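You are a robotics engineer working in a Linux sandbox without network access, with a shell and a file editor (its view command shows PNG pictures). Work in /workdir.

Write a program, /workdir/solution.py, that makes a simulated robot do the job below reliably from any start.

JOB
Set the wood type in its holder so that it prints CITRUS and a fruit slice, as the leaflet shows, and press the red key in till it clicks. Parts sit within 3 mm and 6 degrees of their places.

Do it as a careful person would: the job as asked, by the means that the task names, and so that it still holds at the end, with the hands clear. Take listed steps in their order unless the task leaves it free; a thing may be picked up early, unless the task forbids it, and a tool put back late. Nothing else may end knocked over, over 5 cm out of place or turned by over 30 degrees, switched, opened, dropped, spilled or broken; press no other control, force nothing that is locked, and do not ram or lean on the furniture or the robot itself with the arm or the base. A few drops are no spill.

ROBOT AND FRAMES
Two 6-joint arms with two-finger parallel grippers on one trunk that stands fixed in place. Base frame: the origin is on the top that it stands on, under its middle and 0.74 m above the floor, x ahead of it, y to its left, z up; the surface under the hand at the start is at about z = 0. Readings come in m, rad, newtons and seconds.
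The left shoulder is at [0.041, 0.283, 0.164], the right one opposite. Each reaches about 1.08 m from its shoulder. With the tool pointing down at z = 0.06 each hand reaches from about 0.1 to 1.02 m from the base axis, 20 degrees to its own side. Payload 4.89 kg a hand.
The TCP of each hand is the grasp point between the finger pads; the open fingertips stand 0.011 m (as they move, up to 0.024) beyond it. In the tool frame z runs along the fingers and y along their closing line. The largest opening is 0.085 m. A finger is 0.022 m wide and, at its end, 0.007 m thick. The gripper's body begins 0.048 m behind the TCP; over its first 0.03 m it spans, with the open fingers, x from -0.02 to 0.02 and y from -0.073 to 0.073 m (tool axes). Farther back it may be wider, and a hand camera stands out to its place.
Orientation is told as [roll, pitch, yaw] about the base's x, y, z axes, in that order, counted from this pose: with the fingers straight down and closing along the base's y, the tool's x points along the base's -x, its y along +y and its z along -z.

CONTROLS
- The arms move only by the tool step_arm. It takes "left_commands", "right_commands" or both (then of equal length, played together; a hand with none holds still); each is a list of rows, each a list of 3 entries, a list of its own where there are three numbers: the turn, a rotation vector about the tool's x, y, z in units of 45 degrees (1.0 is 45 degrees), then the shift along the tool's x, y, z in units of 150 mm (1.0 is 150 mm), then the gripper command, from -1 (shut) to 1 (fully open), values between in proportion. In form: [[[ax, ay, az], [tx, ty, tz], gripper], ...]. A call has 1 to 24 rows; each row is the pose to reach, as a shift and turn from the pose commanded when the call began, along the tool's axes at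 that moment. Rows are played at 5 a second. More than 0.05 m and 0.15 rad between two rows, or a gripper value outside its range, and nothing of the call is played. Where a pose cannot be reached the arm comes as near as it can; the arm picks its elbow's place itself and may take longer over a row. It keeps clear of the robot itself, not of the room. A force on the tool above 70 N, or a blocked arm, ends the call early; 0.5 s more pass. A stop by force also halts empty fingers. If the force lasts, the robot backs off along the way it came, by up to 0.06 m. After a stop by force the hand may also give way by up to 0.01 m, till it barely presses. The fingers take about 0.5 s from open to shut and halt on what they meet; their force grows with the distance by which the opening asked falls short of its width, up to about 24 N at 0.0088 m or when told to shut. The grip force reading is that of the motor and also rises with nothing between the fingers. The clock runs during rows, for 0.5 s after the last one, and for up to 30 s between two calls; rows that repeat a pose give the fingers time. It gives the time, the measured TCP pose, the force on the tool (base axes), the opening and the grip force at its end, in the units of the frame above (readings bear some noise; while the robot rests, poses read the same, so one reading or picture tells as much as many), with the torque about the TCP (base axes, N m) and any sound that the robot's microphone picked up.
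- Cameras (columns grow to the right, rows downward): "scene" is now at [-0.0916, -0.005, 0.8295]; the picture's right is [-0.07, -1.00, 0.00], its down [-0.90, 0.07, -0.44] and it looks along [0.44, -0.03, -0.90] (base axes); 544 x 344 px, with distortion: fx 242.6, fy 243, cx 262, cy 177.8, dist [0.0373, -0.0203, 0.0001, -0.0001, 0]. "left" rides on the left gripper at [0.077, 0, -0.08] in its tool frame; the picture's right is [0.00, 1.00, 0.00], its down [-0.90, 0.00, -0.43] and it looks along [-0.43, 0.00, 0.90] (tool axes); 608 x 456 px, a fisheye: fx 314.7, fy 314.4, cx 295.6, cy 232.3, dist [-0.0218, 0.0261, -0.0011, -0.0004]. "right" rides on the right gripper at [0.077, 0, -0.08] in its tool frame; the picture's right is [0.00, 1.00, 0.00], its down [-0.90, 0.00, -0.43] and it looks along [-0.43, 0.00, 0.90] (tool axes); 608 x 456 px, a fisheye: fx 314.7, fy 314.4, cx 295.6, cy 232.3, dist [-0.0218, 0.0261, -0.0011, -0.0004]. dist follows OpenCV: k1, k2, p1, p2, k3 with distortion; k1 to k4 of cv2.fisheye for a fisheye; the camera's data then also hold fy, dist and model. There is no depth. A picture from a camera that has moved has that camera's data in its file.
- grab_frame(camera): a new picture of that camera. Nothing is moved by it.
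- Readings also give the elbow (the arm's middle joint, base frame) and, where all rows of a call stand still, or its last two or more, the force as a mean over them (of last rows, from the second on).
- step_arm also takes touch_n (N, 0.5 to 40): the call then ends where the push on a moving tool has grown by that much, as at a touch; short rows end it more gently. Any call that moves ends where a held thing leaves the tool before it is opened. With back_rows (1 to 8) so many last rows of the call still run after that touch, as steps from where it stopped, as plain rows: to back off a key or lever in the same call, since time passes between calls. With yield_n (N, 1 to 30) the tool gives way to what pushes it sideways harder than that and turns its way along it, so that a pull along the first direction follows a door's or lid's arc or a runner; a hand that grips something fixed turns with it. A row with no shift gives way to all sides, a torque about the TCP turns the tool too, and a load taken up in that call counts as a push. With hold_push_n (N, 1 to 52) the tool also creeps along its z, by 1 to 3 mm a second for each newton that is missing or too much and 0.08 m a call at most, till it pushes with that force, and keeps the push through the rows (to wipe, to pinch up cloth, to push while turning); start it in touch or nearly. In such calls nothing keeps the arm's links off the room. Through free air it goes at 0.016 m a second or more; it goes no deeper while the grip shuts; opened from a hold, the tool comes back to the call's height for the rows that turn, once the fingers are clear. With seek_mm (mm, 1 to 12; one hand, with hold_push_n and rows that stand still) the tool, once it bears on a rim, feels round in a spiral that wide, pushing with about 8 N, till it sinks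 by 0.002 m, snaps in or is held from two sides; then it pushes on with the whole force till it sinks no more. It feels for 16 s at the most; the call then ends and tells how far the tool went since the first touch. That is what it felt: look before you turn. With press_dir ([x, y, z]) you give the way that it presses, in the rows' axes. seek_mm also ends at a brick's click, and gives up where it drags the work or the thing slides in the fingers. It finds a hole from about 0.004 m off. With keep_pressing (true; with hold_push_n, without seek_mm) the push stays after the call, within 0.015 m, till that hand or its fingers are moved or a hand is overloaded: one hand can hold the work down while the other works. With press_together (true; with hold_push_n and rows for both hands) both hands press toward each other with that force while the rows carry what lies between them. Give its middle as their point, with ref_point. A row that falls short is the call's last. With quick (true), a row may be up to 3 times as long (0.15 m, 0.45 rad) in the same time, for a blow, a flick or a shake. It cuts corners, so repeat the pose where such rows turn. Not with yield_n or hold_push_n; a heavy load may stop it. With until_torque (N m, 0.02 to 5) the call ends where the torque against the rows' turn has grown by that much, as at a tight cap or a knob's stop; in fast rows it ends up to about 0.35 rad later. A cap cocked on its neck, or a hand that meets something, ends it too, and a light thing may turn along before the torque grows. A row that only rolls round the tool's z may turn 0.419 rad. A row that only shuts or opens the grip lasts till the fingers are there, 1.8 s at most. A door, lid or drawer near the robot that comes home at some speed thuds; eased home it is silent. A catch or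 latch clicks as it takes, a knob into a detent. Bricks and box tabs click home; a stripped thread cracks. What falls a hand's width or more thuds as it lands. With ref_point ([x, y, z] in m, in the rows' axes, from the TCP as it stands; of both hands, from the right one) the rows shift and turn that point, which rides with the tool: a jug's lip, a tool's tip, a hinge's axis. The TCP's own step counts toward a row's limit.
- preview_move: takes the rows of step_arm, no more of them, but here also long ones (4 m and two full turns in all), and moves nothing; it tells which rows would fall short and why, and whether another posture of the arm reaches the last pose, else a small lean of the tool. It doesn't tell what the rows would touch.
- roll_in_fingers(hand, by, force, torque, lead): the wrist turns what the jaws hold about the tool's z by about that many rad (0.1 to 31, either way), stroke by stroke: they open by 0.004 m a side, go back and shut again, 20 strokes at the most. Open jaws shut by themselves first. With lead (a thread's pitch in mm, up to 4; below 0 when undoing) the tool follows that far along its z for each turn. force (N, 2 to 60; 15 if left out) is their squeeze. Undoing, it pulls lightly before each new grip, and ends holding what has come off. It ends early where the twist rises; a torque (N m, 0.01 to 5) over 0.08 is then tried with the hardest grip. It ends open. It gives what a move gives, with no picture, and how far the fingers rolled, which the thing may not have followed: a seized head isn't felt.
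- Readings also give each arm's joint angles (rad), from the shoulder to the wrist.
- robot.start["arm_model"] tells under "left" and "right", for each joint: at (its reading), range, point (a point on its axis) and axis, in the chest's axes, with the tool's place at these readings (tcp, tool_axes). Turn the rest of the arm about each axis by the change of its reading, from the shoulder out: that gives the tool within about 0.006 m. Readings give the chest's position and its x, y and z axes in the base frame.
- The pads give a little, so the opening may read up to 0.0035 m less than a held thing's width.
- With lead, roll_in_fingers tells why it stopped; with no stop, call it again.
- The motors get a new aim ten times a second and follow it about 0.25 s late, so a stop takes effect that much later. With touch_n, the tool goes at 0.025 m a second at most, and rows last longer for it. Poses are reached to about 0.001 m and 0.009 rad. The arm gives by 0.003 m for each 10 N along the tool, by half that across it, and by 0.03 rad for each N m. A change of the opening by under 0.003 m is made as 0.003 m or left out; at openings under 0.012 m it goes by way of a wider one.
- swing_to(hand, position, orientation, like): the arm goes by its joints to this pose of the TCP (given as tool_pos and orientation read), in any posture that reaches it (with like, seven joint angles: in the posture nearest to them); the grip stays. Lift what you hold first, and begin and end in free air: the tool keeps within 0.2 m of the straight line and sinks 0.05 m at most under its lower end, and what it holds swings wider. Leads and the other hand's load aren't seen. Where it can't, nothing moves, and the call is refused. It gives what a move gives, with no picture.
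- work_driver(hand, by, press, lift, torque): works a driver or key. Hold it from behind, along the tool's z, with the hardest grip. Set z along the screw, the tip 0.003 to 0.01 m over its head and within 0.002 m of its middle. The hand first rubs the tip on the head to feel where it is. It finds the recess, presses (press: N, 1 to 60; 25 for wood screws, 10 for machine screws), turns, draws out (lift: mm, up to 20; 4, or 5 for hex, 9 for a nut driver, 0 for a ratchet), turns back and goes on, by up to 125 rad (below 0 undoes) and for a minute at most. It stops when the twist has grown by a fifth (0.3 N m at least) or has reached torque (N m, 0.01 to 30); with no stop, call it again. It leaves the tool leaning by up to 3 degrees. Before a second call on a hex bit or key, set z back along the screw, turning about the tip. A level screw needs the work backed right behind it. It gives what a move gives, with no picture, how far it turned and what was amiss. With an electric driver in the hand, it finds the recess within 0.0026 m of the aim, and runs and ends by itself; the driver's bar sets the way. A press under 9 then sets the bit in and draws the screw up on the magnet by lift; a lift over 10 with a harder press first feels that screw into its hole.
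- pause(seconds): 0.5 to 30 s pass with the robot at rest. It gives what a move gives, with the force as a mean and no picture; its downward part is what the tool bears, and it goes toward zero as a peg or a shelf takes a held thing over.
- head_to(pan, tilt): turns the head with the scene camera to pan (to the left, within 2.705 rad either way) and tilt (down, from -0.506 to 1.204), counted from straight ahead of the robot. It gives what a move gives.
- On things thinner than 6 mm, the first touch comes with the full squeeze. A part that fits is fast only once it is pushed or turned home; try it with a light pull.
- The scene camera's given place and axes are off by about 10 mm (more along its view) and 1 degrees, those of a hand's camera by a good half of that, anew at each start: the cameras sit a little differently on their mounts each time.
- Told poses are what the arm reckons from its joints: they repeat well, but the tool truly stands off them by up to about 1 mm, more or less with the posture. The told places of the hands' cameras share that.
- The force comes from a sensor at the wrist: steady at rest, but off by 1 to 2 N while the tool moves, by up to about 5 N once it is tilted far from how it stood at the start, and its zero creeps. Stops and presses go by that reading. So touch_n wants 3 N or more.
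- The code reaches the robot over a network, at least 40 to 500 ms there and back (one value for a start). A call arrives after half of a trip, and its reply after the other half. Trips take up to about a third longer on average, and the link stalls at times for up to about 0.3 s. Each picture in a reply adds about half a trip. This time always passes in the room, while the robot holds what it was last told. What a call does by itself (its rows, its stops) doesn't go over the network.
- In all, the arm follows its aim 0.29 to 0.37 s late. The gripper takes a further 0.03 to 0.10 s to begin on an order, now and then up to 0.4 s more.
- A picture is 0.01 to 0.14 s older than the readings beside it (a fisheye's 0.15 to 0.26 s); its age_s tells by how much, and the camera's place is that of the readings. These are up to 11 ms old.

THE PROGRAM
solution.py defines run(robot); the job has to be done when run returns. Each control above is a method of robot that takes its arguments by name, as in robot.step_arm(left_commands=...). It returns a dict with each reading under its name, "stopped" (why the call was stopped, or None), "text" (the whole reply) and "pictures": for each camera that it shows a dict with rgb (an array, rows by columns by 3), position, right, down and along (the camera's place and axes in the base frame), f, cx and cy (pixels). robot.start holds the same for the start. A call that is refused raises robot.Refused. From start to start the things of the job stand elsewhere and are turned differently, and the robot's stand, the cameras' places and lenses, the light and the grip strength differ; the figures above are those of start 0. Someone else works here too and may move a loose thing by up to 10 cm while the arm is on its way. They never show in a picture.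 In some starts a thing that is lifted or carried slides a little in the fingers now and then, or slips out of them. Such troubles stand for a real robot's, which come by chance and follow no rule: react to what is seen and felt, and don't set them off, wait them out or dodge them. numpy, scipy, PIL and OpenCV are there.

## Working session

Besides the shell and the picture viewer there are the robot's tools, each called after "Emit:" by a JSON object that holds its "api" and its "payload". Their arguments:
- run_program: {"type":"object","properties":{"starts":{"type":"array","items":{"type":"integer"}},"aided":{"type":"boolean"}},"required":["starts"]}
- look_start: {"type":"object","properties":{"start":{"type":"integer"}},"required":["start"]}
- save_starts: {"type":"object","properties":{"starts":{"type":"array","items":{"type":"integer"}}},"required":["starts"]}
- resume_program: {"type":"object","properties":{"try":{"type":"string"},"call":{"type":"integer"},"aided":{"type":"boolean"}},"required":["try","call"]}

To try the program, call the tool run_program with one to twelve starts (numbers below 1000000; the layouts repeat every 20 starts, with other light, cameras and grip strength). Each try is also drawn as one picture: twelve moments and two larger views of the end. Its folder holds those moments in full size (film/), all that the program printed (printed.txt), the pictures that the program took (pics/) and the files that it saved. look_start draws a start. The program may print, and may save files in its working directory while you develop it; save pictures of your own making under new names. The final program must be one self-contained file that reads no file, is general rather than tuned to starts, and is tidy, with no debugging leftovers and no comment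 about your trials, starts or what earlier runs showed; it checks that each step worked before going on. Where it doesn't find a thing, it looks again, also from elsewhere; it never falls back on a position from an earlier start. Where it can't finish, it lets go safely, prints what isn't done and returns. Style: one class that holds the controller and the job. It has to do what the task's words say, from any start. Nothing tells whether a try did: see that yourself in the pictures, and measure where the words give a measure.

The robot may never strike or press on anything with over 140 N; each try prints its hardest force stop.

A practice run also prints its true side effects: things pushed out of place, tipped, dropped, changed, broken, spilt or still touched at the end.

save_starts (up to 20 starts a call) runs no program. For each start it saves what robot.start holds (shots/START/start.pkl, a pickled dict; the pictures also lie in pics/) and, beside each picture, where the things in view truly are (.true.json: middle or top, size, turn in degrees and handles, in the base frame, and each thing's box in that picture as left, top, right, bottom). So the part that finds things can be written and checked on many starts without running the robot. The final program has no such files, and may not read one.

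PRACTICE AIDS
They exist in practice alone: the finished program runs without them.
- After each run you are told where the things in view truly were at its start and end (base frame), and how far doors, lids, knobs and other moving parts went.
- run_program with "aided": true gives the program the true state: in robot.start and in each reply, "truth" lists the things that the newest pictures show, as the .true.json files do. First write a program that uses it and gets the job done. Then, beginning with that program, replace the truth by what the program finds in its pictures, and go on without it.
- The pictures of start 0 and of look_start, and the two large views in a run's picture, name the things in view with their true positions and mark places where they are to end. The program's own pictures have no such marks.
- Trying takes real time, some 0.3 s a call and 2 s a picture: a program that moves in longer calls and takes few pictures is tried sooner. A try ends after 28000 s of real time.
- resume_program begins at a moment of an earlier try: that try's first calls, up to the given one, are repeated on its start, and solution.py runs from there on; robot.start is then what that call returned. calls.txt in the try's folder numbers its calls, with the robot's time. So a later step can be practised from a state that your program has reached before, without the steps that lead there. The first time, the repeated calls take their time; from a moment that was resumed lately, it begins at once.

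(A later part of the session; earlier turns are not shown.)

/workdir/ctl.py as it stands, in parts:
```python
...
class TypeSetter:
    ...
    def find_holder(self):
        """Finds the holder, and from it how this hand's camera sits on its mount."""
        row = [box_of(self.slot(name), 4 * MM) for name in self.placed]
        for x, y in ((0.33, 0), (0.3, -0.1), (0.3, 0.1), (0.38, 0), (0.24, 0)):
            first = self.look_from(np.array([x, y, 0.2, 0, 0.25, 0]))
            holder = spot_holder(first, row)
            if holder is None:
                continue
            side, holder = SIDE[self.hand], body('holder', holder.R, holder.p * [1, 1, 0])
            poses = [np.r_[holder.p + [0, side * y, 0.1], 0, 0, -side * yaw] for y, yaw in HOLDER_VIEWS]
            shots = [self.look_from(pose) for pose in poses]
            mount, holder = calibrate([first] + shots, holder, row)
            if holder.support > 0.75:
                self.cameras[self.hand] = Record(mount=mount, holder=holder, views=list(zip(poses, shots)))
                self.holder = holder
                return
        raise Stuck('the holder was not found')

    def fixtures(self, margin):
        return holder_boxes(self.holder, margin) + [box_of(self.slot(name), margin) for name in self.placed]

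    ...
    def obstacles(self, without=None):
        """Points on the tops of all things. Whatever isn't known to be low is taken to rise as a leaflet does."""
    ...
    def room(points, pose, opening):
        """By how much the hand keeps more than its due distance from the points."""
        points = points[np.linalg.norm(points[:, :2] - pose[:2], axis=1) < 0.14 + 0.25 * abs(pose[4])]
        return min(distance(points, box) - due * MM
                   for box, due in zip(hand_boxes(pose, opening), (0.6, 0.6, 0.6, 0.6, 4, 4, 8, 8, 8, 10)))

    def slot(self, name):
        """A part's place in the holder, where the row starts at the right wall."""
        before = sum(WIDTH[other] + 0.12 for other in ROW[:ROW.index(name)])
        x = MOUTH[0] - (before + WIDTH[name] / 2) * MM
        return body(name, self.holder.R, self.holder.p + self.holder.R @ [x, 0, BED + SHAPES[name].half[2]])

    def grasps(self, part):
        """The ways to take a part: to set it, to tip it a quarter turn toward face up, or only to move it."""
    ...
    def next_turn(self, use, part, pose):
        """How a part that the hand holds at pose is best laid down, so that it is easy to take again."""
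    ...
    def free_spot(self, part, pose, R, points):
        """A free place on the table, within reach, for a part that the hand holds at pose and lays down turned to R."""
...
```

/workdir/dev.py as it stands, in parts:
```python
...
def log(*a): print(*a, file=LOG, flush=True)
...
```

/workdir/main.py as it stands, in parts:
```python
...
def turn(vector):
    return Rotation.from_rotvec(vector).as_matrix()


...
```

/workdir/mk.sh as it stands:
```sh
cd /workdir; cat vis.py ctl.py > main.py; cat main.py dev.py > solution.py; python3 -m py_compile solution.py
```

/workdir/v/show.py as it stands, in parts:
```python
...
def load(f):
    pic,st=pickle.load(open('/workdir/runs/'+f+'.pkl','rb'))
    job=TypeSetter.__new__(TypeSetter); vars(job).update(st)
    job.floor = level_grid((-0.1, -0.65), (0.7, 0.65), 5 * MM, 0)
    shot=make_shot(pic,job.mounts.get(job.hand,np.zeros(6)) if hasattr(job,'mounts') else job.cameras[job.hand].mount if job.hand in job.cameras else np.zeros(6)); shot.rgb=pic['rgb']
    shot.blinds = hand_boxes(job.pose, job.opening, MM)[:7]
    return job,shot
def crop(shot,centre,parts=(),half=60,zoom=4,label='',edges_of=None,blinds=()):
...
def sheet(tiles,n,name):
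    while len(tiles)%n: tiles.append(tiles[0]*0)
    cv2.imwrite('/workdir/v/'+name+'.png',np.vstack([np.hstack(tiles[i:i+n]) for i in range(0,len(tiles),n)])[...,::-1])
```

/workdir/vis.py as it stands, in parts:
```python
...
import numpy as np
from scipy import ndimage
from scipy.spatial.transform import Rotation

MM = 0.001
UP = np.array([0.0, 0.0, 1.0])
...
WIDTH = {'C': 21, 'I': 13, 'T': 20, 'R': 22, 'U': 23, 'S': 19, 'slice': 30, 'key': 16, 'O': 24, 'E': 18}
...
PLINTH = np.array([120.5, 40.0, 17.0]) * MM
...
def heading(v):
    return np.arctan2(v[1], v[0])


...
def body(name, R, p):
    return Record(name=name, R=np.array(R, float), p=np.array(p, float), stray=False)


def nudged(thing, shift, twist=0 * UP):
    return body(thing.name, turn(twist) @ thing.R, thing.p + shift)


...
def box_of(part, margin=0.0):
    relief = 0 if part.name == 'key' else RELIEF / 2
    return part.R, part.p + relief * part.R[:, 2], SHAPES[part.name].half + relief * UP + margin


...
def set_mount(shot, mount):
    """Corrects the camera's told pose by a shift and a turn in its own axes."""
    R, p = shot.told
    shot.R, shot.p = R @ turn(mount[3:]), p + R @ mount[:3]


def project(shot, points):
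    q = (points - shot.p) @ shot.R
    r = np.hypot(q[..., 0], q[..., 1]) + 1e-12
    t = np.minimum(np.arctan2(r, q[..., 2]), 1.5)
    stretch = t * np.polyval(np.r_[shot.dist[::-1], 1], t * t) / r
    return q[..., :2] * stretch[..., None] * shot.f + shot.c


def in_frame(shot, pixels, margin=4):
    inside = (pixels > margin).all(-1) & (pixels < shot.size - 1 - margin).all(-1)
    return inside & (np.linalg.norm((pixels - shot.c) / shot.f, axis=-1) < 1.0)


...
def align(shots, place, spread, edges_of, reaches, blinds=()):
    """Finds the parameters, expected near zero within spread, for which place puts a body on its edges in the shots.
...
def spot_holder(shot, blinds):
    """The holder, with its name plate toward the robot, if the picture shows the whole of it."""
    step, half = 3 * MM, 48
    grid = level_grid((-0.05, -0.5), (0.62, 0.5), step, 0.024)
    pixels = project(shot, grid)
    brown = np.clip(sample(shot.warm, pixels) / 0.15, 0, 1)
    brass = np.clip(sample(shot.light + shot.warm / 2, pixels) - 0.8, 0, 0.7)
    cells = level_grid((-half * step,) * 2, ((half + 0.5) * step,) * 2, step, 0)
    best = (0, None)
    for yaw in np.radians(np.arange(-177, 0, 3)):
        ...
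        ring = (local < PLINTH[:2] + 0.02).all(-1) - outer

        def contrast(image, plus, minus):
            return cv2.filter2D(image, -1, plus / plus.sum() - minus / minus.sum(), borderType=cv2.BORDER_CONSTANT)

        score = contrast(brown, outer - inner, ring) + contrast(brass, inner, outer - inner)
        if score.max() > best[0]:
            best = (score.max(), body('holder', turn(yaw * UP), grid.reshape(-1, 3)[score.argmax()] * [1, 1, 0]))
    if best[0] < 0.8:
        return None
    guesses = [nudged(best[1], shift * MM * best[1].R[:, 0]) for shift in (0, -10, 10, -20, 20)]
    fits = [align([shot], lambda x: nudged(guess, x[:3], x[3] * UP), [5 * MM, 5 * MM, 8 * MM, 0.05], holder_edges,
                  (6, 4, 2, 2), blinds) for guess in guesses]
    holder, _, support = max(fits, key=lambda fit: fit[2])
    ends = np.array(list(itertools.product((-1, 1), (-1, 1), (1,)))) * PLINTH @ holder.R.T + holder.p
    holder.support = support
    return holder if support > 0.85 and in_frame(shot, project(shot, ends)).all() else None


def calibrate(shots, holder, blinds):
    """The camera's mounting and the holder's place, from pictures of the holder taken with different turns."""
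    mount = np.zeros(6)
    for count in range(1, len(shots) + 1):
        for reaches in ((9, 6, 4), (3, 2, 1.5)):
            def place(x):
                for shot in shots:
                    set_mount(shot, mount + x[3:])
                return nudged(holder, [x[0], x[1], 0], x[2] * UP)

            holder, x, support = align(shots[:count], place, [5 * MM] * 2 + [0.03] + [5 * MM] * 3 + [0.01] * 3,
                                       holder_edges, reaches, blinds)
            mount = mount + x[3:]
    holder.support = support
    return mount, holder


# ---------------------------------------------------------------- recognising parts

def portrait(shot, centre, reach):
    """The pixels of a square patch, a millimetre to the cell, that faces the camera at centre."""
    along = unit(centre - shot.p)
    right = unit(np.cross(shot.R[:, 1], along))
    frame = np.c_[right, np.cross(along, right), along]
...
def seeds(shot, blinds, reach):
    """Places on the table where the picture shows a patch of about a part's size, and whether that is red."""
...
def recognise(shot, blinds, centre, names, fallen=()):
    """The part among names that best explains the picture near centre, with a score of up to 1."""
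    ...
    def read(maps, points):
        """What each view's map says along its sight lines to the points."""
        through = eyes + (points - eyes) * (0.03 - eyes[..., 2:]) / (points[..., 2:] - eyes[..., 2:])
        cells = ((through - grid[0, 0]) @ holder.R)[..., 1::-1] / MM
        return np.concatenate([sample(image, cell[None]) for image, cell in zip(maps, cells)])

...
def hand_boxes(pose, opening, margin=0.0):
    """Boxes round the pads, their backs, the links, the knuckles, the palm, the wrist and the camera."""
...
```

```bash
cd /workdir; sed -n '/set_part I/,$p' runs/024_start39/log.txt | grep "< plan\|> put_down\|preview\|< note \[.*I@" | sed -n 6,22p | cut -c1-200; echo; sed -n '/> change_hands/,$p' runs/024_start38/log.txt | cut -c1-140 | head -40; echo;  sed -n '/DROP \[-98/,$p' runs/024_start29/log.txt | grep -A4 "> pick_up\|stray" | grep -v "^--\|search_h\|preview\|< plan" | cut -c1-175 | head -24
```

```text
> put_down I@[160.0, -0.0, 6.5]/[90.0, 90.0, 0.0]
< plan tip I@[160.0, -0.0, 6.5]/[90.0, 90.0, 0.0] pose [160.0, -15.0, 28.1] [0.0, -35.0, 90.0] open 44  cpu0.3
< note [S@[99.2, -25.7, 10.0]/[0.0, 0.0, 2.2] sc0.97 su0.96; I@[160.4, 1.5, 6.5]/[89.8, -90.0, 0.0] sc0.99 su0.98]  cpu0.4
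< plan move I@[160.4, 1.5, 6.5]/[89.8, -90.0, 0.0] pose [160.4, -0.0, 27.2] [0.0, 0.0, -0.0] open 37  cpu0.5
< note [I@[161.0, 1.3, 6.5]/[89.7, -90.0, 0.0] sc0.98 su0.90; S@[99.4, -25.7, 10.0]/[0.0, 0.0, 1.4] sc0.96 su0.98]  cpu0.4
> put_down I@[160.0, -0.0, 6.5]/[90.0, -90.0, 0.0]
< plan move I@[160.0, -0.0, 6.5]/[90.0, -90.0, 0.0] pose [160.0, -1.5, 27.2] [0.0, 0.0, 0.0] open 37  cpu0.5
< note [I@[159.6, 1.2, 6.5]/[90.1, -90.0, 0.0] sc0.97 su0.84; S@[99.2, -25.7, 10.0]/[0.0, 0.0, 1.4] sc0.96 su0.99]  cpu0.5
> put_down I@[160.0, -0.0, 6.5]/[90.0, -90.0, 0.0]
< plan move I@[160.0, -0.0, 6.5]/[90.0, -90.0, 0.0] pose [160.0, -1.5, 27.2] [0.0, 0.0, 0.0] open 37  cpu0.5
< note [I@[159.8, 1.7, 6.5]/[89.8, -90.0, 0.0] sc0.97 su0.86; S@[99.1, -25.2, 10.0]/[0.0, 0.0, 1.4] sc0.96 su0.98]  cpu0.5
> put_down I@[160.0, -0.0, 6.5]/[90.0, -90.0, 0.0]
< plan move I@[160.0, -0.0, 6.5]/[90.0, -90.0, 0.0] pose [160.0, -1.5, 27.2] [0.0, 0.0, 0.0] open 37  cpu0.5
< note [I@[160.1, 1.4, 6.5]/[89.4, -90.0, 0.0] sc0.97 su0.83; S@[99.1, -25.7, 10.0]/[0.0, 0.0, 1.3] sc0.96 su0.97]  cpu0.5
> put_down I@[160.0, -0.0, 6.5]/[90.0, -90.0, 0.0]
< plan move I@[160.0, -0.0, 6.5]/[90.0, -90.0, 0.0] pose [160.0, -1.5, 27.2] [0.0, 0.0, 0.0] open 37  cpu0.5
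< note [I@[159.8, 1.5, 6.5]/[89.9, -90.0, 0.0] sc0.96 su0.92; S@[99.2, -25.6, 10.0]/[0.0, 0.0, 1.4] sc0.96 su0.97]  cpu0.5

> change_hands
      #357 t665.4 r n19 [279.5, -16.6, 199.6] [-0.3, -0.2, 0.0] o85.1 F[-0.5, -1.0, 0.0] T[0.15, -0.08, -0.01]   
      #358 t671.0 r n24 [419.9, -670.0, 400.3] [0.2, -0.1, -52.5] o84.7 F[-0.2, -1.1, -0.2] T[0.17, -0.01, -0.03]   
      #359 t676.6 r n19 [-195.3, -779.2, 400.3] [0.0, -0.2, -143.1] o84.7 F[0.5, -1.2, 0.4] T[0.18, 0.06, 0.0]   
      #360 t682.2 l n24 [469.1, 572.4, 399.1] [0.1, 0.3, 38.2] o85.1 F[0.8, 0.8, -1.1] T[-0.11, 0.13, 0.0]   
      #361 t684.6 l n8 [478.4, 284.9, 399.6] [-0.1, 0.1, 0.1] o85.1 F[1.0, 1.6, 0.2] T[-0.21, 0.18, 0.01]   
      #362 t687.7 l n11 [277.8, -17.4, 400.3] [-0.2, 0.1, 0.1] o85.1 F[0.4, 1.6, 0.0] T[-0.18, 0.1, 0.01]   
      #363 t690.7 l n11 [328.2, -0.8, 200.3] [0.0, 14.4, 0.1] o85.1 F[0.2, 1.8, 0.2] T[-0.21, 0.05, 0.05]   
< look shot s364 cpu0.0
      #365 t693.9 l n8 [277.9, -79.1, 100.3] [-0.1, 0.0, 0.1] o85.1 F[0.0, -0.3, -0.3] T[0.06, 0.0, 0.02]   
< look shot s366 cpu0.0
      #367 t696.3 l n7 [278.2, 60.3, 100.0] [-0.1, 0.0, 0.1] o85.1 F[0.3, 0.3, 0.4] T[0.0, 0.04, -0.02]   
< look shot s368 cpu0.0
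      #369 t699.2 l n9 [278.9, -9.4, 100.1] [0.0, -0.1, -45.9] o85.1 F[0.0, 1.8, 0.2] T[-0.23, 0.03, 0.0]   
< look shot s370 cpu0.0
      #371 t702.0 l n9 [279.0, -9.4, 100.0] [0.0, -0.1, -90.2] o85.1 F[0.6, 1.2, 0.0] T[-0.15, 0.11, 0.0]   
< look shot s372 cpu0.0
      #373 t705.1 l n10 [279.0, -9.5, 99.9] [0.0, -0.1, -143.4] o85.1 F[0.1, 1.2, 0.2] T[-0.13, 0.03, 0.0]   
< look shot s374 cpu0.0
      #375 t710.9 l n24 [278.9, -9.0, 99.4] [0.1, -0.2, 21.2] o85.1 F[0.1, 1.6, -0.3] T[-0.19, 0.03, 0.01]   
      #376 t714.1 l n12 [278.9, -8.9, 99.7] [0.2, -0.1, 89.7] o85.1 F[0.6, 0.7, 0.1] T[-0.06, 0.1, 0.02]   
< look shot s377 cpu0.0
      #378 t720.3 l n19 [299.6, -99.6, 200.1] [0.1, 14.1, 0.1] o85.1 F[1.1, 1.9, 0.5] T[-0.24, 0.19, 0.04]   
< look shot s379 cpu0.0
      #380 t723.4 l n8 [278.8, -78.8, 100.0] [0.2, 0.2, 0.2] o85.1 F[0.8, 0.5, 0.5] T[-0.03, 0.14, 0.03]   
< look shot s381 cpu0.0
      #382 t725.9 l n7 [279.1, 61.5, 99.9] [0.2, 0.2, 0.2] o85.1 F[0.5, 1.1, -0.2] T[-0.12, 0.06, 0.01]   
< look shot s383 cpu0.0
      #384 t728.7 l n9 [279.3, -8.6, 99.9] [-0.1, -0.4, -45.9] o85.1 F[1.1, 0.6, 0.1] T[-0.05, 0.19, 0.01]   
< look shot s385 cpu0.0
      #386 t731.6 l n9 [279.3, -8.6, 99.8] [0.0, -0.1, -90.0] o85.1 F[0.5, 1.1, -0.1] T[-0.13, 0.1, 0.01]   
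< look shot s387 cpu0.0
      #388 t734.6 l n10 [279.4, -8.7, 99.7] [0.0, -0.1, -143.1] o85.1 F[0.3, 0.6, -0.3] T[-0.06, 0.07, 0.02]   
< look shot s389 cpu0.0
      #390 t740.5 l n24 [279.4, -8.8, 99.9] [0.1, -0.1, 21.1] o85.1 F[1.0, -0.4, -0.2] T[0.08, 0.14, 0.02]   
      #391 t743.7 l n12 [279.3, -8.7, 100.2] [0.2, -0.1, 90.1] o85.1 F[0.4, 1.0, 0.6] T[-0.11, 0.06, 0.0]   
< look shot s392 cpu0.0
      #393 t749.8 l n19 [299.8, 100.3, 200.7] [0.0, 14.2, 0.1] o85.1 F[0.9, 1.3, -0.3] T[-0.16, 0.13, 0.01]   
< look shot s394 cpu0.0
      #395 t753.6 l n11 [279.9, -79.0, 100.4] [-0.2, -0.1, 0.0] o85.1 F[0.4, 0.7, 0.5] T[-0.09, 0.08, 0.01]   

    stray key@[225.1, 261.8, 16.5]/[-88.9, -23.0, 43.9] sc0.99
      #609 t1194.4 r n22 [226.0, 261.1, 100.0] [1.2, 0.1, 44.3] o33.6 F[-0.4, -0.4, -0.1] T[0.08, -0.03, -0.03]   
> pick_up move key@[225.1, 261.8, 16.5]/[-88.9, -23.0, 43.9] sc0.99 pose [225.4, 261.6, 36.3] [1.0, 0.0, 44.0] open 34
      #610 t1196.0 r n3 [225.5, 261.1, 62.7] [1.2, 0.1, 44.3] o33.6 F[-0.3, -0.1, 0.7] T[0.02, -0.02, -0.01]   
      #611 t1198.0 r n7 [225.1, 261.6, 42.7] [1.3, 0.1, 44.3] o33.6 F[-0.4, -0.3, 2.0] T[0.05, -0.03, -0.02] {'touch_n': 5} stopped in row 6 (right hand): TOUCH 
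      #612 t1199.2 r n2 [225.6, 261.6, 62.7] [1.0, -0.4, 44.3] o33.6 F[-0.3, -0.4, -0.5] T[0.06, -0.01, -0.03]   
      #613 t1200.9 r n4 [225.7, 261.3, 87.6] [0.9, -0.3, 44.3] o33.6 F[-0.7, 0.2, -0.5] T[-0.02, -0.07, -0.03]   
    stray key@[225.2, 260.6, 17.4]/[-53.0, -26.6, -29.8] sc0.97
      #629 t1240.5 r n24 [189.0, 281.0, 99.7] [-26.6, 0.0, 60.1] o30.4 F[-0.7, -0.4, 1.9] T[0.13, 0.04, 0.04]   
      #630 t1241.6 r n1 [189.1, 281.0, 99.6] [-26.6, 0.1, 60.1] o30.4 F[-0.9, -0.5, 1.8] T[0.15, 0.0, 0.05]   
> pick_up move key@[225.2, 260.6, 17.4]/[-53.0, -26.6, -29.8] sc0.97 pose [217.5, 265.0, 35.1] [-27.0, 0.0, 60.0] open 30
      #631 t1243.0 r n3 [201.3, 274.0, 73.3] [-26.6, 0.1, 60.1] o30.4 F[-1.1, -0.2, 1.7] T[0.11, -0.02, 0.05]   
      #632 t1245.4 r n10 [212.6, 268.6, 47.7] [-26.6, 0.0, 60.1] o30.4 F[-0.8, -0.1, 1.2] T[0.09, -0.01, 0.02] {'touch_n': 5} stopped in row 8 (right hand): TOUCH 
      #633 t1246.8 r n3 [199.9, 274.2, 72.7] [-26.6, 0.0, 60.1] o30.4 F[-0.6, 0.1, 1.4] T[0.08, 0.03, 0.01]   
      #634 t1248.3 r n3 [200.0, 274.1, 87.6] [-26.6, 0.1, 60.1] o30.4 F[-0.8, -0.5, 1.1] T[0.14, -0.02, 0.05]   
    stray key@[228.4, 257.4, 19.5]/[-54.2, -21.4, -33.5] sc0.96
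      #650 t1289.0 r n24 [202.1, 275.0, 99.2] [-21.3, 0.2, 56.5] o29.5 F[-0.9, -0.2, 0.9] T[0.07, -0.04, 0.03]   
> pick_up move key@[228.4, 257.4, 19.5]/[-54.2, -21.4, -33.5] sc0.96 pose [222.3, 261.4, 38.0] [-21.0, 0.0, 57.0] open 30
      #651 t1290.5 r n3 [210.7, 268.8, 73.5] [-21.3, 0.2, 56.5] o29.5 F[-0.8, -0.2, 1.3] T[0.1, -0.03, 0.04]   
      #652 t1292.9 r n10 [218.7, 263.4, 48.8] [-21.3, 0.1, 56.5] o29.5 F[-1.4, -0.1, 2.9] T[0.07, 0.0, 0.04] {'touch_n': 5} stopped in row 8 (right hand): TOUCH 
      #653 t1294.3 r n3 [209.5, 268.9, 74.3] [-21.3, 0.1, 56.5] o29.5 F[-0.7, 0.0, 0.9] T[0.07, -0.02, 0.0]   
      #654 t1295.8 r n3 [210.1, 269.0, 88.0] [-21.3, 0.1, 56.5] o29.5 F[-0.8, -0.1, 0.5] T[0.05, -0.06, 0.01]   
    stray key@[230.3, 258.6, 17.4]/[101.4, -26.6, 50.7] sc0.88
      #670 t1336.5 r n24 [242.3, 250.3, 100.4] [10.0, 0.1, 55.9] o34.4 F[-0.6, -0.8, -0.4] T[0.13, -0.04, -0.05]   
```

```bash
cd /workdir/v; sed -n '/DROP \[-16/,/> change_hands/p' ../runs/024_start38/log.txt | grep -B1 "< look" | grep -v "^--" | paste - - | awk '{print $5,$6,$7,$8,$9,$10,$(NF-1)}' | head -20; cat > a5.py <<'E'
from show import *
job,first=load('024_start38/s364')
row=[box_of(job.slot(n),4*MM) for n in job.placed]
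h=spot_holder(first,row); print(h.p,h.support,job.holder.p)
shots=[first]+[load('024_start38/s%d'%n)[1] for n in (366,368,370,372,374,377)]
m,H=calibrate(shots,body('holder',h.R,h.p*[1,1,0]),row); print(np.round(m*1000,1),H.p,H.support)
tiles=[crop(s,H.p,[H],half=240,zoom=0.68,edges_of=holder_edges,blinds=row) for s in shots[:6]]
sheet(tiles,3,'a')
E
python3 a5.py
```

```text
[275.2, 54.0, 99.8] [0.1, 0.1, 0.1] s239
[274.8, -85.7, 99.9] [0.1, 0.1, 0.1] s241
[274.8, -15.3, 99.9] [-0.2, 0.0, 45.9] s243
[275.4, -16.2, 99.8] [-0.1, -0.1, 89.9] s245
[275.4, -16.1, 99.7] [-0.1, -0.1, 143.2] s247
[275.6, -15.8, 100.1] [-0.1, 0.0, -89.7] s250
[219.9, -0.1, 199.7] [-0.1, 14.2, -0.2] s253
[389.7, -20.5, 199.7] [0.0, 0.0, -0.2] s256
[379.8, 100.0, 200.4] [0.0, 0.0, -0.2] s259
[200.0, -100.3, 199.6] [0.0, 17.4, 57.1] s262
[160.0, 60.0, 199.6] [0.3, 17.0, -28.3] s265
[380.2, -130.2, 200.2] [-0.1, -0.1, 0.0] s268
[239.9, -190.1, 200.4] [-0.2, 14.4, 0.0] s271
[219.4, 200.7, 199.7] [0.0, 14.4, 0.0] s274
[390.1, 220.1, 200.5] [0.0, -0.2, 0.1] s277
[200.1, 220.1, 200.6] [0.1, 17.3, -68.9] s280
[390.1, -240.4, 199.9] [0.0, -0.1, 0.0] s283
[360.2, 279.7, 200.1] [0.1, -0.1, -34.4] s286
[349.7, -319.7, 200.3] [0.0, 0.0, 34.5] s289
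[275.7, 53.8, 100.0] [0.0, 0.0, 0.0] s292
[ 0.27954343 -0.00870757  0.00183775] 0.9912536443148688 [ 0.279834  -0.0167029  0.       ]
[ 5.4 -6.3 -1.   0.7  1.2  2.3] [ 0.27287894 -0.00271626  0.        ] 0.47435271128480705
```

View /workdir/v/a.png

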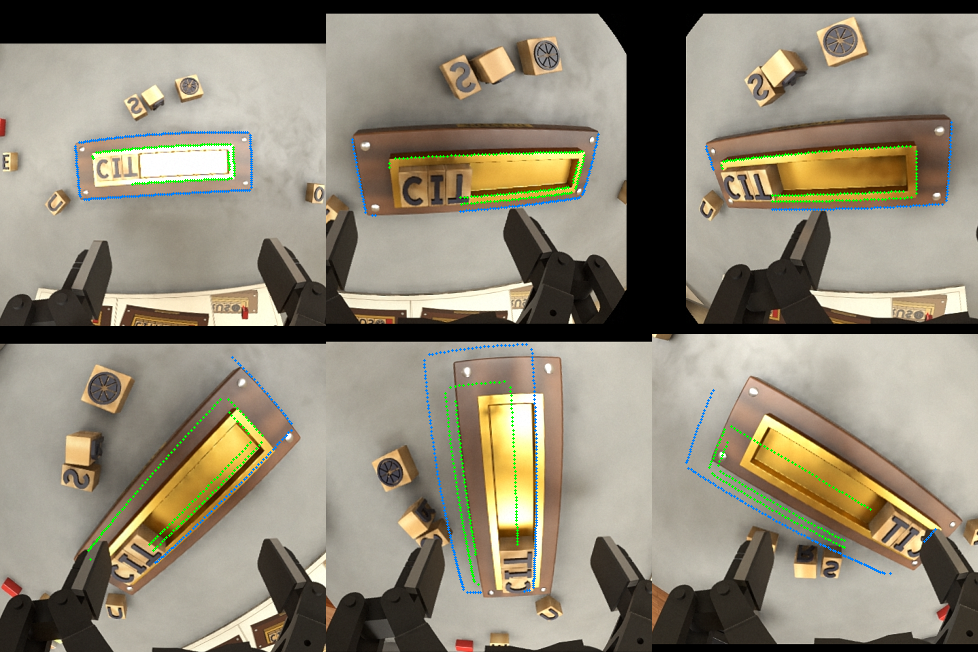

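```bash
cd /workdir; python3 - <<'E'
s=open('vis.py').read()
old=s[s.index("    holder, _, support = max(fits, key=lambda fit: fit[2])"):s.index('# ---------------------------------------------------------------- recognising parts')]
new='''    holder, _, support = max(fits, key=lambda fit: fit[2])
    return holder if support > 0.8 else None


def plinth_corners(holder):
    return np.array(list(itertools.product((-1, 1), (-1, 1), (1,)))) * PLINTH @ holder.R.T + holder.p


def calibrate(shots, holder, blinds):
    """The camera's mounting and the holder's place, from pictures of the holder taken with different turns."""
    spread = np.array([5 * MM] * 2 + [0.03] + [5 * MM] * 3 + [0.01] * 3)
    spots = [(shot, spot_holder(shot, blinds)) for shot in shots]
    spots = [(shot, project(shot, plinth_corners(spot))) for shot, spot in spots if spot]

    def place(x):
        for shot in shots:
            set_mount(shot, x[3:])
        return nudged(holder, [x[0], x[1], 0], x[2] * UP)

    def misses(x):
        corners = plinth_corners(place(x * spread))
        return np.concatenate([x] + [(project(shot, corners) - pixels).ravel() for shot, pixels in spots])

    start = optimize.least_squares(misses, np.zeros(9), loss='soft_l1').x * spread
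    fit, x, fit.support = align(shots, lambda x: place(start + x), 3 * spread, holder_edges, (6, 4, 3, 2, 1.5, 1.5), blinds)
    return (start + x)[3:], fit


'''
s=s.replace(old,new)
s=s.replace("from scipy import ndimage\n","from scipy import ndimage, optimize\n")
s=s.replace('''    """The holder, with its name plate toward the robot, if the picture shows the whole of it."""''','''    """The holder, with its name plate toward the robot, if the picture shows it."""''')
open('vis.py','w').write(s)
c=open('ctl.py').read()
c=c.replace("""            if holder is None:
                continue
            side, holder""","""            if holder is None or not in_frame(first, project(first, plinth_corners(holder))).all():
                continue
            side, holder""")
open('ctl.py','w').write(c)
E
sh mk.sh; cd v; cat > cal.py <<'E'
from show import *
import glob,time
for d in sorted(sum([glob.glob('/workdir/runs/'+a) for a in sys.argv[1:]],[])):
    run=d.split('/')[-1]; L=open(d+'/log.txt').read().split('\n')
    for i in [0]+[k for k,l in enumerate(L) if l.startswith('> change_hands')][:1]:
        looks=[l.split()[3] for l in L[i:] if l.startswith('< look')][:7]
        js=[load(run+'/'+n) for n in looks]; job=js[0][0]; shots=[s for _,s in js]
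        for j,s in js: s.blinds=hand_boxes(j.pose,j.opening,5*MM)[:7]
        row=[box_of(job.slot(n),4*MM) for n in job.placed]
        hs=[spot_holder(s,row) for s in shots]; h=hs[0]; t=time.time()
        m,H=calibrate(shots,body('holder',h.R,h.p*[1,1,0]),row)
        old=[l for l in L[i:] if l.startswith('< find_holder')][:1]
        print(run,job.hand,''.join('x' if a else '.' for a in hs),np.round(m*1000,1).tolist(),np.round(H.p[:2]*1000,1),round(np.degrees(heading(H.R[:,0])),2),round(H.support,2),round(time.time()-t,1),'|',old and old[0][26:75])
E
python3 cal.py '023_*' '024_*'
```

```text
023_start29 right xx.xxxx [-4.3, 0.5, -3.4, 1.2, -2.8, -3.6] [213.4  78.4] -83.15 0.96 3.3 | [213.4, 78.4, 0.0]/[0.0, 0.0, -83.2] su0.97[-4.3,
023_start29 left x.x.xxx [-4.7, 7.5, 12.8, -3.3, 14.8, 10.1] [213.3  78.5] -83.21 0.98 3.3 | [213.3, 78.5, 0.0]/[0.0, 0.0, -83.2] su0.98[-4.7,
023_start32 right xx.xxxx [-3.3, -0.5, -1.1, -2.7, -2.0, 4.1] [229.3  57.8] -91.63 0.95 3.4 | [229.3, 57.8, 0.0]/[0.0, 0.0, -91.6] su0.95[-3.3,
023_start32 left xx.xxxx [-1.0, 2.2, -2.5, 1.7, -2.9, 3.1] [229.7  57. ] -91.58 0.98 3.5 | [229.7, 57.0, 0.0]/[0.0, 0.0, -91.6] su0.98[-1.0,
023_start38 right xxxxxxx [2.5, 3.4, -1.8, -5.0, -11.1, 2.4] [279.9 -16.8] -86.92 0.98 3.4 | [279.9, -16.8, 0.0]/[0.0, 0.0, -86.9] su0.98[2.5,Traceback (most recent call last):
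  File "/workdir/v/cal.py", line 11, in <module>
    m,H=calibrate(shots,body('holder',h.R,h.p*[1,1,0]),row)
                                      ^^^
AttributeError: 'NoneType' object has no attribute 'R'
```

```bash
cd /workdir/v; grep -n "change_hands\|find_holder" ../runs/023_start3[89]/log.txt | cut -c1-150; sed -i "s/\[:7\]$/[:7]/; s/hs=\[spot_holder(s,row) for s in shots\]; h=hs\[0\]; t=time.time()/hs=[spot_holder(s,row) for s in shots]; h=hs[0]; t=time.time()\n        if h is None: print(run,job.hand,'first none',looks[0]); continue/" cal.py; python3 cal.py '023_start39' '024_*'
```

```text
../runs/023_start38/log.txt:20:< find_holder None holder@[279.9, -16.8, 0.0]/[0.0, 0.0, -86.9] su0.98[2.5, 3.4, -1.8, -5.0, -11.1, 2.4] cpu2.0
../runs/023_start39/log.txt:24:< find_holder None holder@[265.4, 28.8, 0.0]/[0.0, 0.0, -94.4] su0.99[1.0, 1.6, -2.1, 5.2, 2.4, 2.5] cpu2.7
023_start39 right first none s006
024_start29 right xx.xxxx [-4.0, 0.4, -3.2, 0.6, -4.2, -1.7] [213.4  78.5] -83.28 0.96 3.9 | [213.4, 78.5, 0.0]/[0.0, 0.0, -83.3] su0.96[-4.0,
024_start32 right xx.xxxx [-3.0, -0.4, -1.1, -2.0, -2.9, 3.6] [229.2  57.8] -91.62 0.96 4.0 | [229.2, 57.8, 0.0]/[0.0, 0.0, -91.6] su0.96[-3.0,
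024_start38 right xxxxxxx [2.8, 3.5, -1.7, -4.4, -11.6, 1.4] [279.8 -16.7] -86.86 0.96 4.0 | [279.8, -16.7, 0.0]/[0.0, 0.0, -86.9] su0.96[2.8,
024_start38 left x.xxxxx [-9.3, 0.2, 1.8, -0.0, 1.8, 2.1] [280.3 -17.3] -86.78 0.96 3.9 | []
024_start39 right first none s006
```

```bash
cd /workdir/v; cat > a5.py <<'E'
from show import *
import main
job,s=load('024_start39/s006'); s.blinds=hand_boxes(job.pose,job.opening,5*MM)[:7]
_a=main.align; fits=[]
def al(*a,**k):
    o=_a(*a,**k); print(np.round(o[0].p*1000),round(np.degrees(heading(o[0].R[:,0]))),round(o[2],2)); fits.append(o); return o
main.align=al
print(spot_holder(s,[]))
H=max(fits,key=lambda f:f[2])[0] if fits else body('holder',turn(-1.647*UP),[.2654,.0288,0])
t=[crop(s,H.p,[H],half=150,zoom=1.6,edges_of=holder_edges)]
job,s=load('024_start39/s008');t+=[crop(s,H.p,[],half=150,zoom=1.6)]
sheet(t,2,'a')
E
python3 a5.py; for d in ../runs/02[1-4]*; do echo -n "$(grep -B100 -m1 '< find_holder' $d/log.txt | grep -c '< look') "; done
```

```text
None
6 6 12 6 6 6 6 7 6 6 8 6 0 7 7 7 9 7 7 7 9 
```

View /workdir/v/a.png

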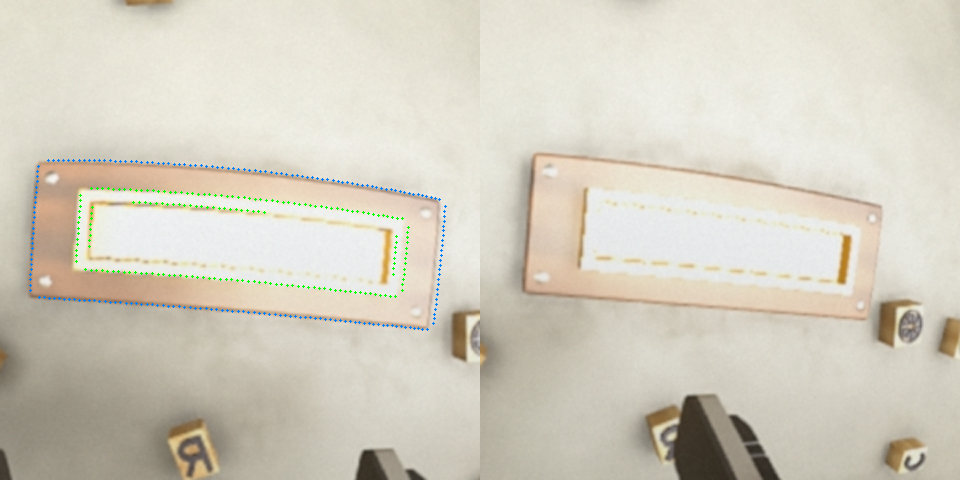

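```bash
cd /workdir; python3 - <<'E'
s=open('vis.py').read()
s=s.replace("""    if best[0] < 0.8:
        return None
""","""    if best[0] < 0.3:
        return None
""")
open('vis.py','w').write(s)
E
sh mk.sh; cd v; python3 a5.py; cat > a6.py <<'E'
from show import *
import glob
for d in sorted(glob.glob('/workdir/runs/0[12][0-9]_*'))[-30:]:
    fs=sorted(glob.glob(d+'/s0*.pkl'))
    if not fs or int(fs[0][-7:-4])>8: continue
    job,s=load(fs[0][14:-4]); s.blinds=hand_boxes(job.pose,job.opening,5*MM)[:7]
    h=spot_holder(s,[]); print(d[-11:],h and np.round(h.p*1000),end='; ')
print()
job,shot=load('024_start39/'+sorted(glob.glob('/workdir/runs/024_start39/s*.pkl'))[-2][-8:-4])
part=body('I',Rotation.from_euler('xyz',[90,-90,0],degrees=True).as_matrix(),[.160,.0015,.0065]); pts=job.obstacles(part)
for g in job.grasps(part):
    if g.use=='tip':
        print(np.round(g.pose,3),job.room(pts,g.pose,g.width),job.room(pts,g.pose,g.width+0.014),job.blind_poses)
        job.reaches=lambda *a:True
        print(job.free_spot(g.part,g.pose,job.next_turn('tip',g.part,g.pose),pts))
E
python3 a6.py
```

```text
[266.  27.  -2.] -94 0.8
[266.  36.  -1.] -94 0.58
[265.  16.  -1.] -94 0.62
[267.  47.  -1.] -94 0.56
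[264.   4.  -1.] -94 0.6
namespace(name='holder', R=array([[-0.07502578,  0.99718159,  0.        ],
       [-0.99718159, -0.07502578,  0.        ],
       [ 0.        ,  0.        ,  1.        ]]), p=array([ 0.26567781,  0.02689593, -0.00192295]), stray=False)
020_start21 [271.  80.  -3.]; 020_start22 [230.  49.   1.]; 020_start23 [246.  66.   6.]; 020_start24 [ 260. -119.   -8.]; 020_start25 [ 225. -100.  -17.]; 020_start26 [271.  -2.  10.]; 020_start27 [305.  -1.  -5.]; 020_start28 [232. -97.  -7.]; 021_start29 [214.  84.  -3.]; 021_start30 [263.  34.  -7.]; 021_start31 [245. -62.   1.]; 021_start32 [229.  61.  -1.]; 021_start33 [227. -93.   8.]; 021_start34 [296. -36.   2.]; 021_start35 [256. -78.   2.]; 021_start36 [ 284. -136.   -3.]; 021_start37 [273.  15.  -4.]; 021_start38 [275. -16.  -2.]; 021_start39 [266.  27.  -2.]; 021_start40 [283. -73.  -3.]; 023_start29 [214.  84.  -3.]; 023_start32 [229.  61.  -1.]; 023_start38 [275. -16.  -2.]; 023_start39 None; 024_start29 [214.  84.  -3.]; 024_start32 [229.  61.  -1.]; 024_start38 [275. -16.  -2.]; 024_start39 [266.  27.  -2.]; 
[ 0.16  -0.014  0.028 -0.    -0.611  1.571] 0.006519835428273722 0.007464327893043717 [array([ 0.16      , -0.01504708,  0.02814133,  0.        , -0.61086524,
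        1.57079633])]
namespace(name='I', R=array([[ 2.21995312e-16, -1.00000000e+00, -2.22044605e-16],
       [ 1.00000000e+00,  2.21995312e-16, -2.22044605e-16],
       [ 2.22044605e-16, -2.22044605e-16,  1.00000000e+00]]), p=array([0.38, 0.08, 0.01]), stray=False)
[ 0.16  -0.014  0.028 -0.    -0.611  1.571] 0.006519835428273717 0.007464327893043708 [array([ 0.16      , -0.01504708,  0.02814133,  0.        , -0.61086524,
        1.57079633])]
namespace(name='I', R=array([[-3.44390639e-16,  1.00000000e+00, -2.22044605e-16],
       [-1.00000000e+00, -3.44390639e-16, -2.22044605e-16],
       [-2.22044605e-16,  2.22044605e-16,  1.00000000e+00]]), p=array([0.38, 0.08, 0.01]), stray=False)
```

```bash
cd /workdir; sed -n '/DROP \[203/,$p' runs/024_start39/log.txt | grep "< plan\|> put_down\|< note\|< look\|stray" | awk '/< look/{l=$4; next} {print l, $0}' | head -16 | cut -c1-200
```

```text
s137 < note [U@[333.4, -133.9, 10.0]/[0.0, 0.0, 144.2] sc0.98 su0.99; key@[336.0, -270.0, 8.0]/[-54.9, 90.0, 0.0] sc0.98 su0.92; T@[370.7, -212.2, 10.0]/[0.0, 0.0, 172.3] sc0.95 su1.00; R@[390.5, 3.2,
s137 < plan move I@[417.2, -171.5, 6.5]/[-93.2, 90.0, 0.0] pose [417.1, -170.0, 27.2] [0.0, 0.0, 3.0] open 37  cpu0.5
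s142 < note [I@[417.2, -171.2, 6.5]/[-94.0, 90.0, 0.0] sc0.97 su0.93; U@[333.3, -133.8, 10.0]/[0.0, 0.0, 144.4] sc0.88 su0.99; key@[336.0, -270.3, 8.0]/[-56.6, 90.0, 0.0] sc0.98 su0.87; T@[370.6, -212
s142 > put_down I@[160.0, -0.0, 6.5]/[90.0, 90.0, 0.0]
s149 < note []  cpu0.1
s149 < plan tip I@[160.0, -0.0, 6.5]/[90.0, 90.0, 0.0] pose [160.0, -15.0, 28.1] [0.0, -35.0, 90.0] open 44  cpu0.3
s158 < note [S@[98.8, -25.4, 10.0]/[0.0, 0.0, 2.1] sc0.93 su0.85]  cpu0.4
s171     stray I@[259.3, -41.6, 49.9]/[163.2, 89.6, 68.0] sc-0.50
s174 < note [S@[98.7, -25.3, 10.0]/[0.0, 0.0, 1.0] sc0.95 su0.89; R@[391.4, 2.8, 10.0]/[0.0, 0.0, 110.0] sc0.93 su0.89]  cpu0.4
s177 < note [S@[99.2, -25.7, 10.0]/[0.0, 0.0, 2.2] sc0.97 su0.96; I@[160.4, 1.5, 6.5]/[89.8, -90.0, 0.0] sc0.99 su0.98]  cpu0.4
s177 < plan move I@[160.4, 1.5, 6.5]/[89.8, -90.0, 0.0] pose [160.4, -0.0, 27.2] [0.0, 0.0, -0.0] open 37  cpu0.5
s182 < note [I@[161.0, 1.3, 6.5]/[89.7, -90.0, 0.0] sc0.98 su0.90; S@[99.4, -25.7, 10.0]/[0.0, 0.0, 1.4] sc0.96 su0.98]  cpu0.4
s182 > put_down I@[160.0, -0.0, 6.5]/[90.0, -90.0, 0.0]
s188 < note [S@[99.1, -25.8, 10.0]/[0.0, 0.0, 1.4] sc0.97 su0.99]  cpu0.2
s188 < plan move I@[160.0, -0.0, 6.5]/[90.0, -90.0, 0.0] pose [160.0, -1.5, 27.2] [0.0, 0.0, 0.0] open 37  cpu0.5
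s197 < note [I@[159.6, 1.2, 6.5]/[90.1, -90.0, 0.0] sc0.97 su0.84; S@[99.2, -25.7, 10.0]/[0.0, 0.0, 1.4] sc0.96 su0.99]  cpu0.5
```

```bash
cd /workdir/v; cat > a7.py <<'E'
from show import *
tiles=[]
for n,c,nm in (('024_start39/s158',(.16,0,.0065),'I'),('024_start39/s174',(.16,0,.0065),'I'),('024_start38/s243',(.192,-.03,.015),'R'),('024_start38/s253',(.192,-.03,.015),'R'),('024_start38/s262',(.192,-.03,.015),'R'),('024_start38/s265',(.192,-.03,.015),'R')):
    job,shot=load(n); bl=job.fixtures(1.5*MM); c=np.array(c)
    print(n,[np.round((p-c)[:2]*1000).tolist() for p,_ in seeds(shot,bl,0.2) if np.linalg.norm(p-c)<0.05])
    f=recognise(shot,bl,c,[k for k in WIDTH if k!='key' and k not in job.placed],{nm})
    print('   ',f.name,np.round(f.p*1000,1),np.round(f.R[:,2],1),round(float(f.score),2),round(f.support,2))
    tiles.append(crop(shot,c,[f],half=55,zoom=3))
sheet(tiles,3,'a')
E
python3 a7.py
```

```text
024_start39/s158 []
    I [161.3  -4.4  10. ] [0. 0. 1.] 0.6 0.13
024_start39/s174 []
    I [160.2  -2.5  13. ] [ 0. -0. -1.] 0.67 0.62
024_start38/s243 [[-17.0, 45.0], [7.0, -19.0]]
    R [189.8 -30.5  15. ] [0.8 0.6 0. ] 0.76 0.93
024_start38/s253 [[-17.0, 46.0], [7.0, -18.0]]
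    R [189.8 -30.5  15. ] [0.8 0.6 0. ] 0.82 1.0
024_start38/s262 [[7.0, -18.0]]
    R [190. -30.  15.] [0.8 0.5 0. ] 0.74 0.85
024_start38/s265 [[8.0, -20.0]]
    R [190.2 -30.8  15. ] [0.8 0.6 0. ] 0.77 0.96
```

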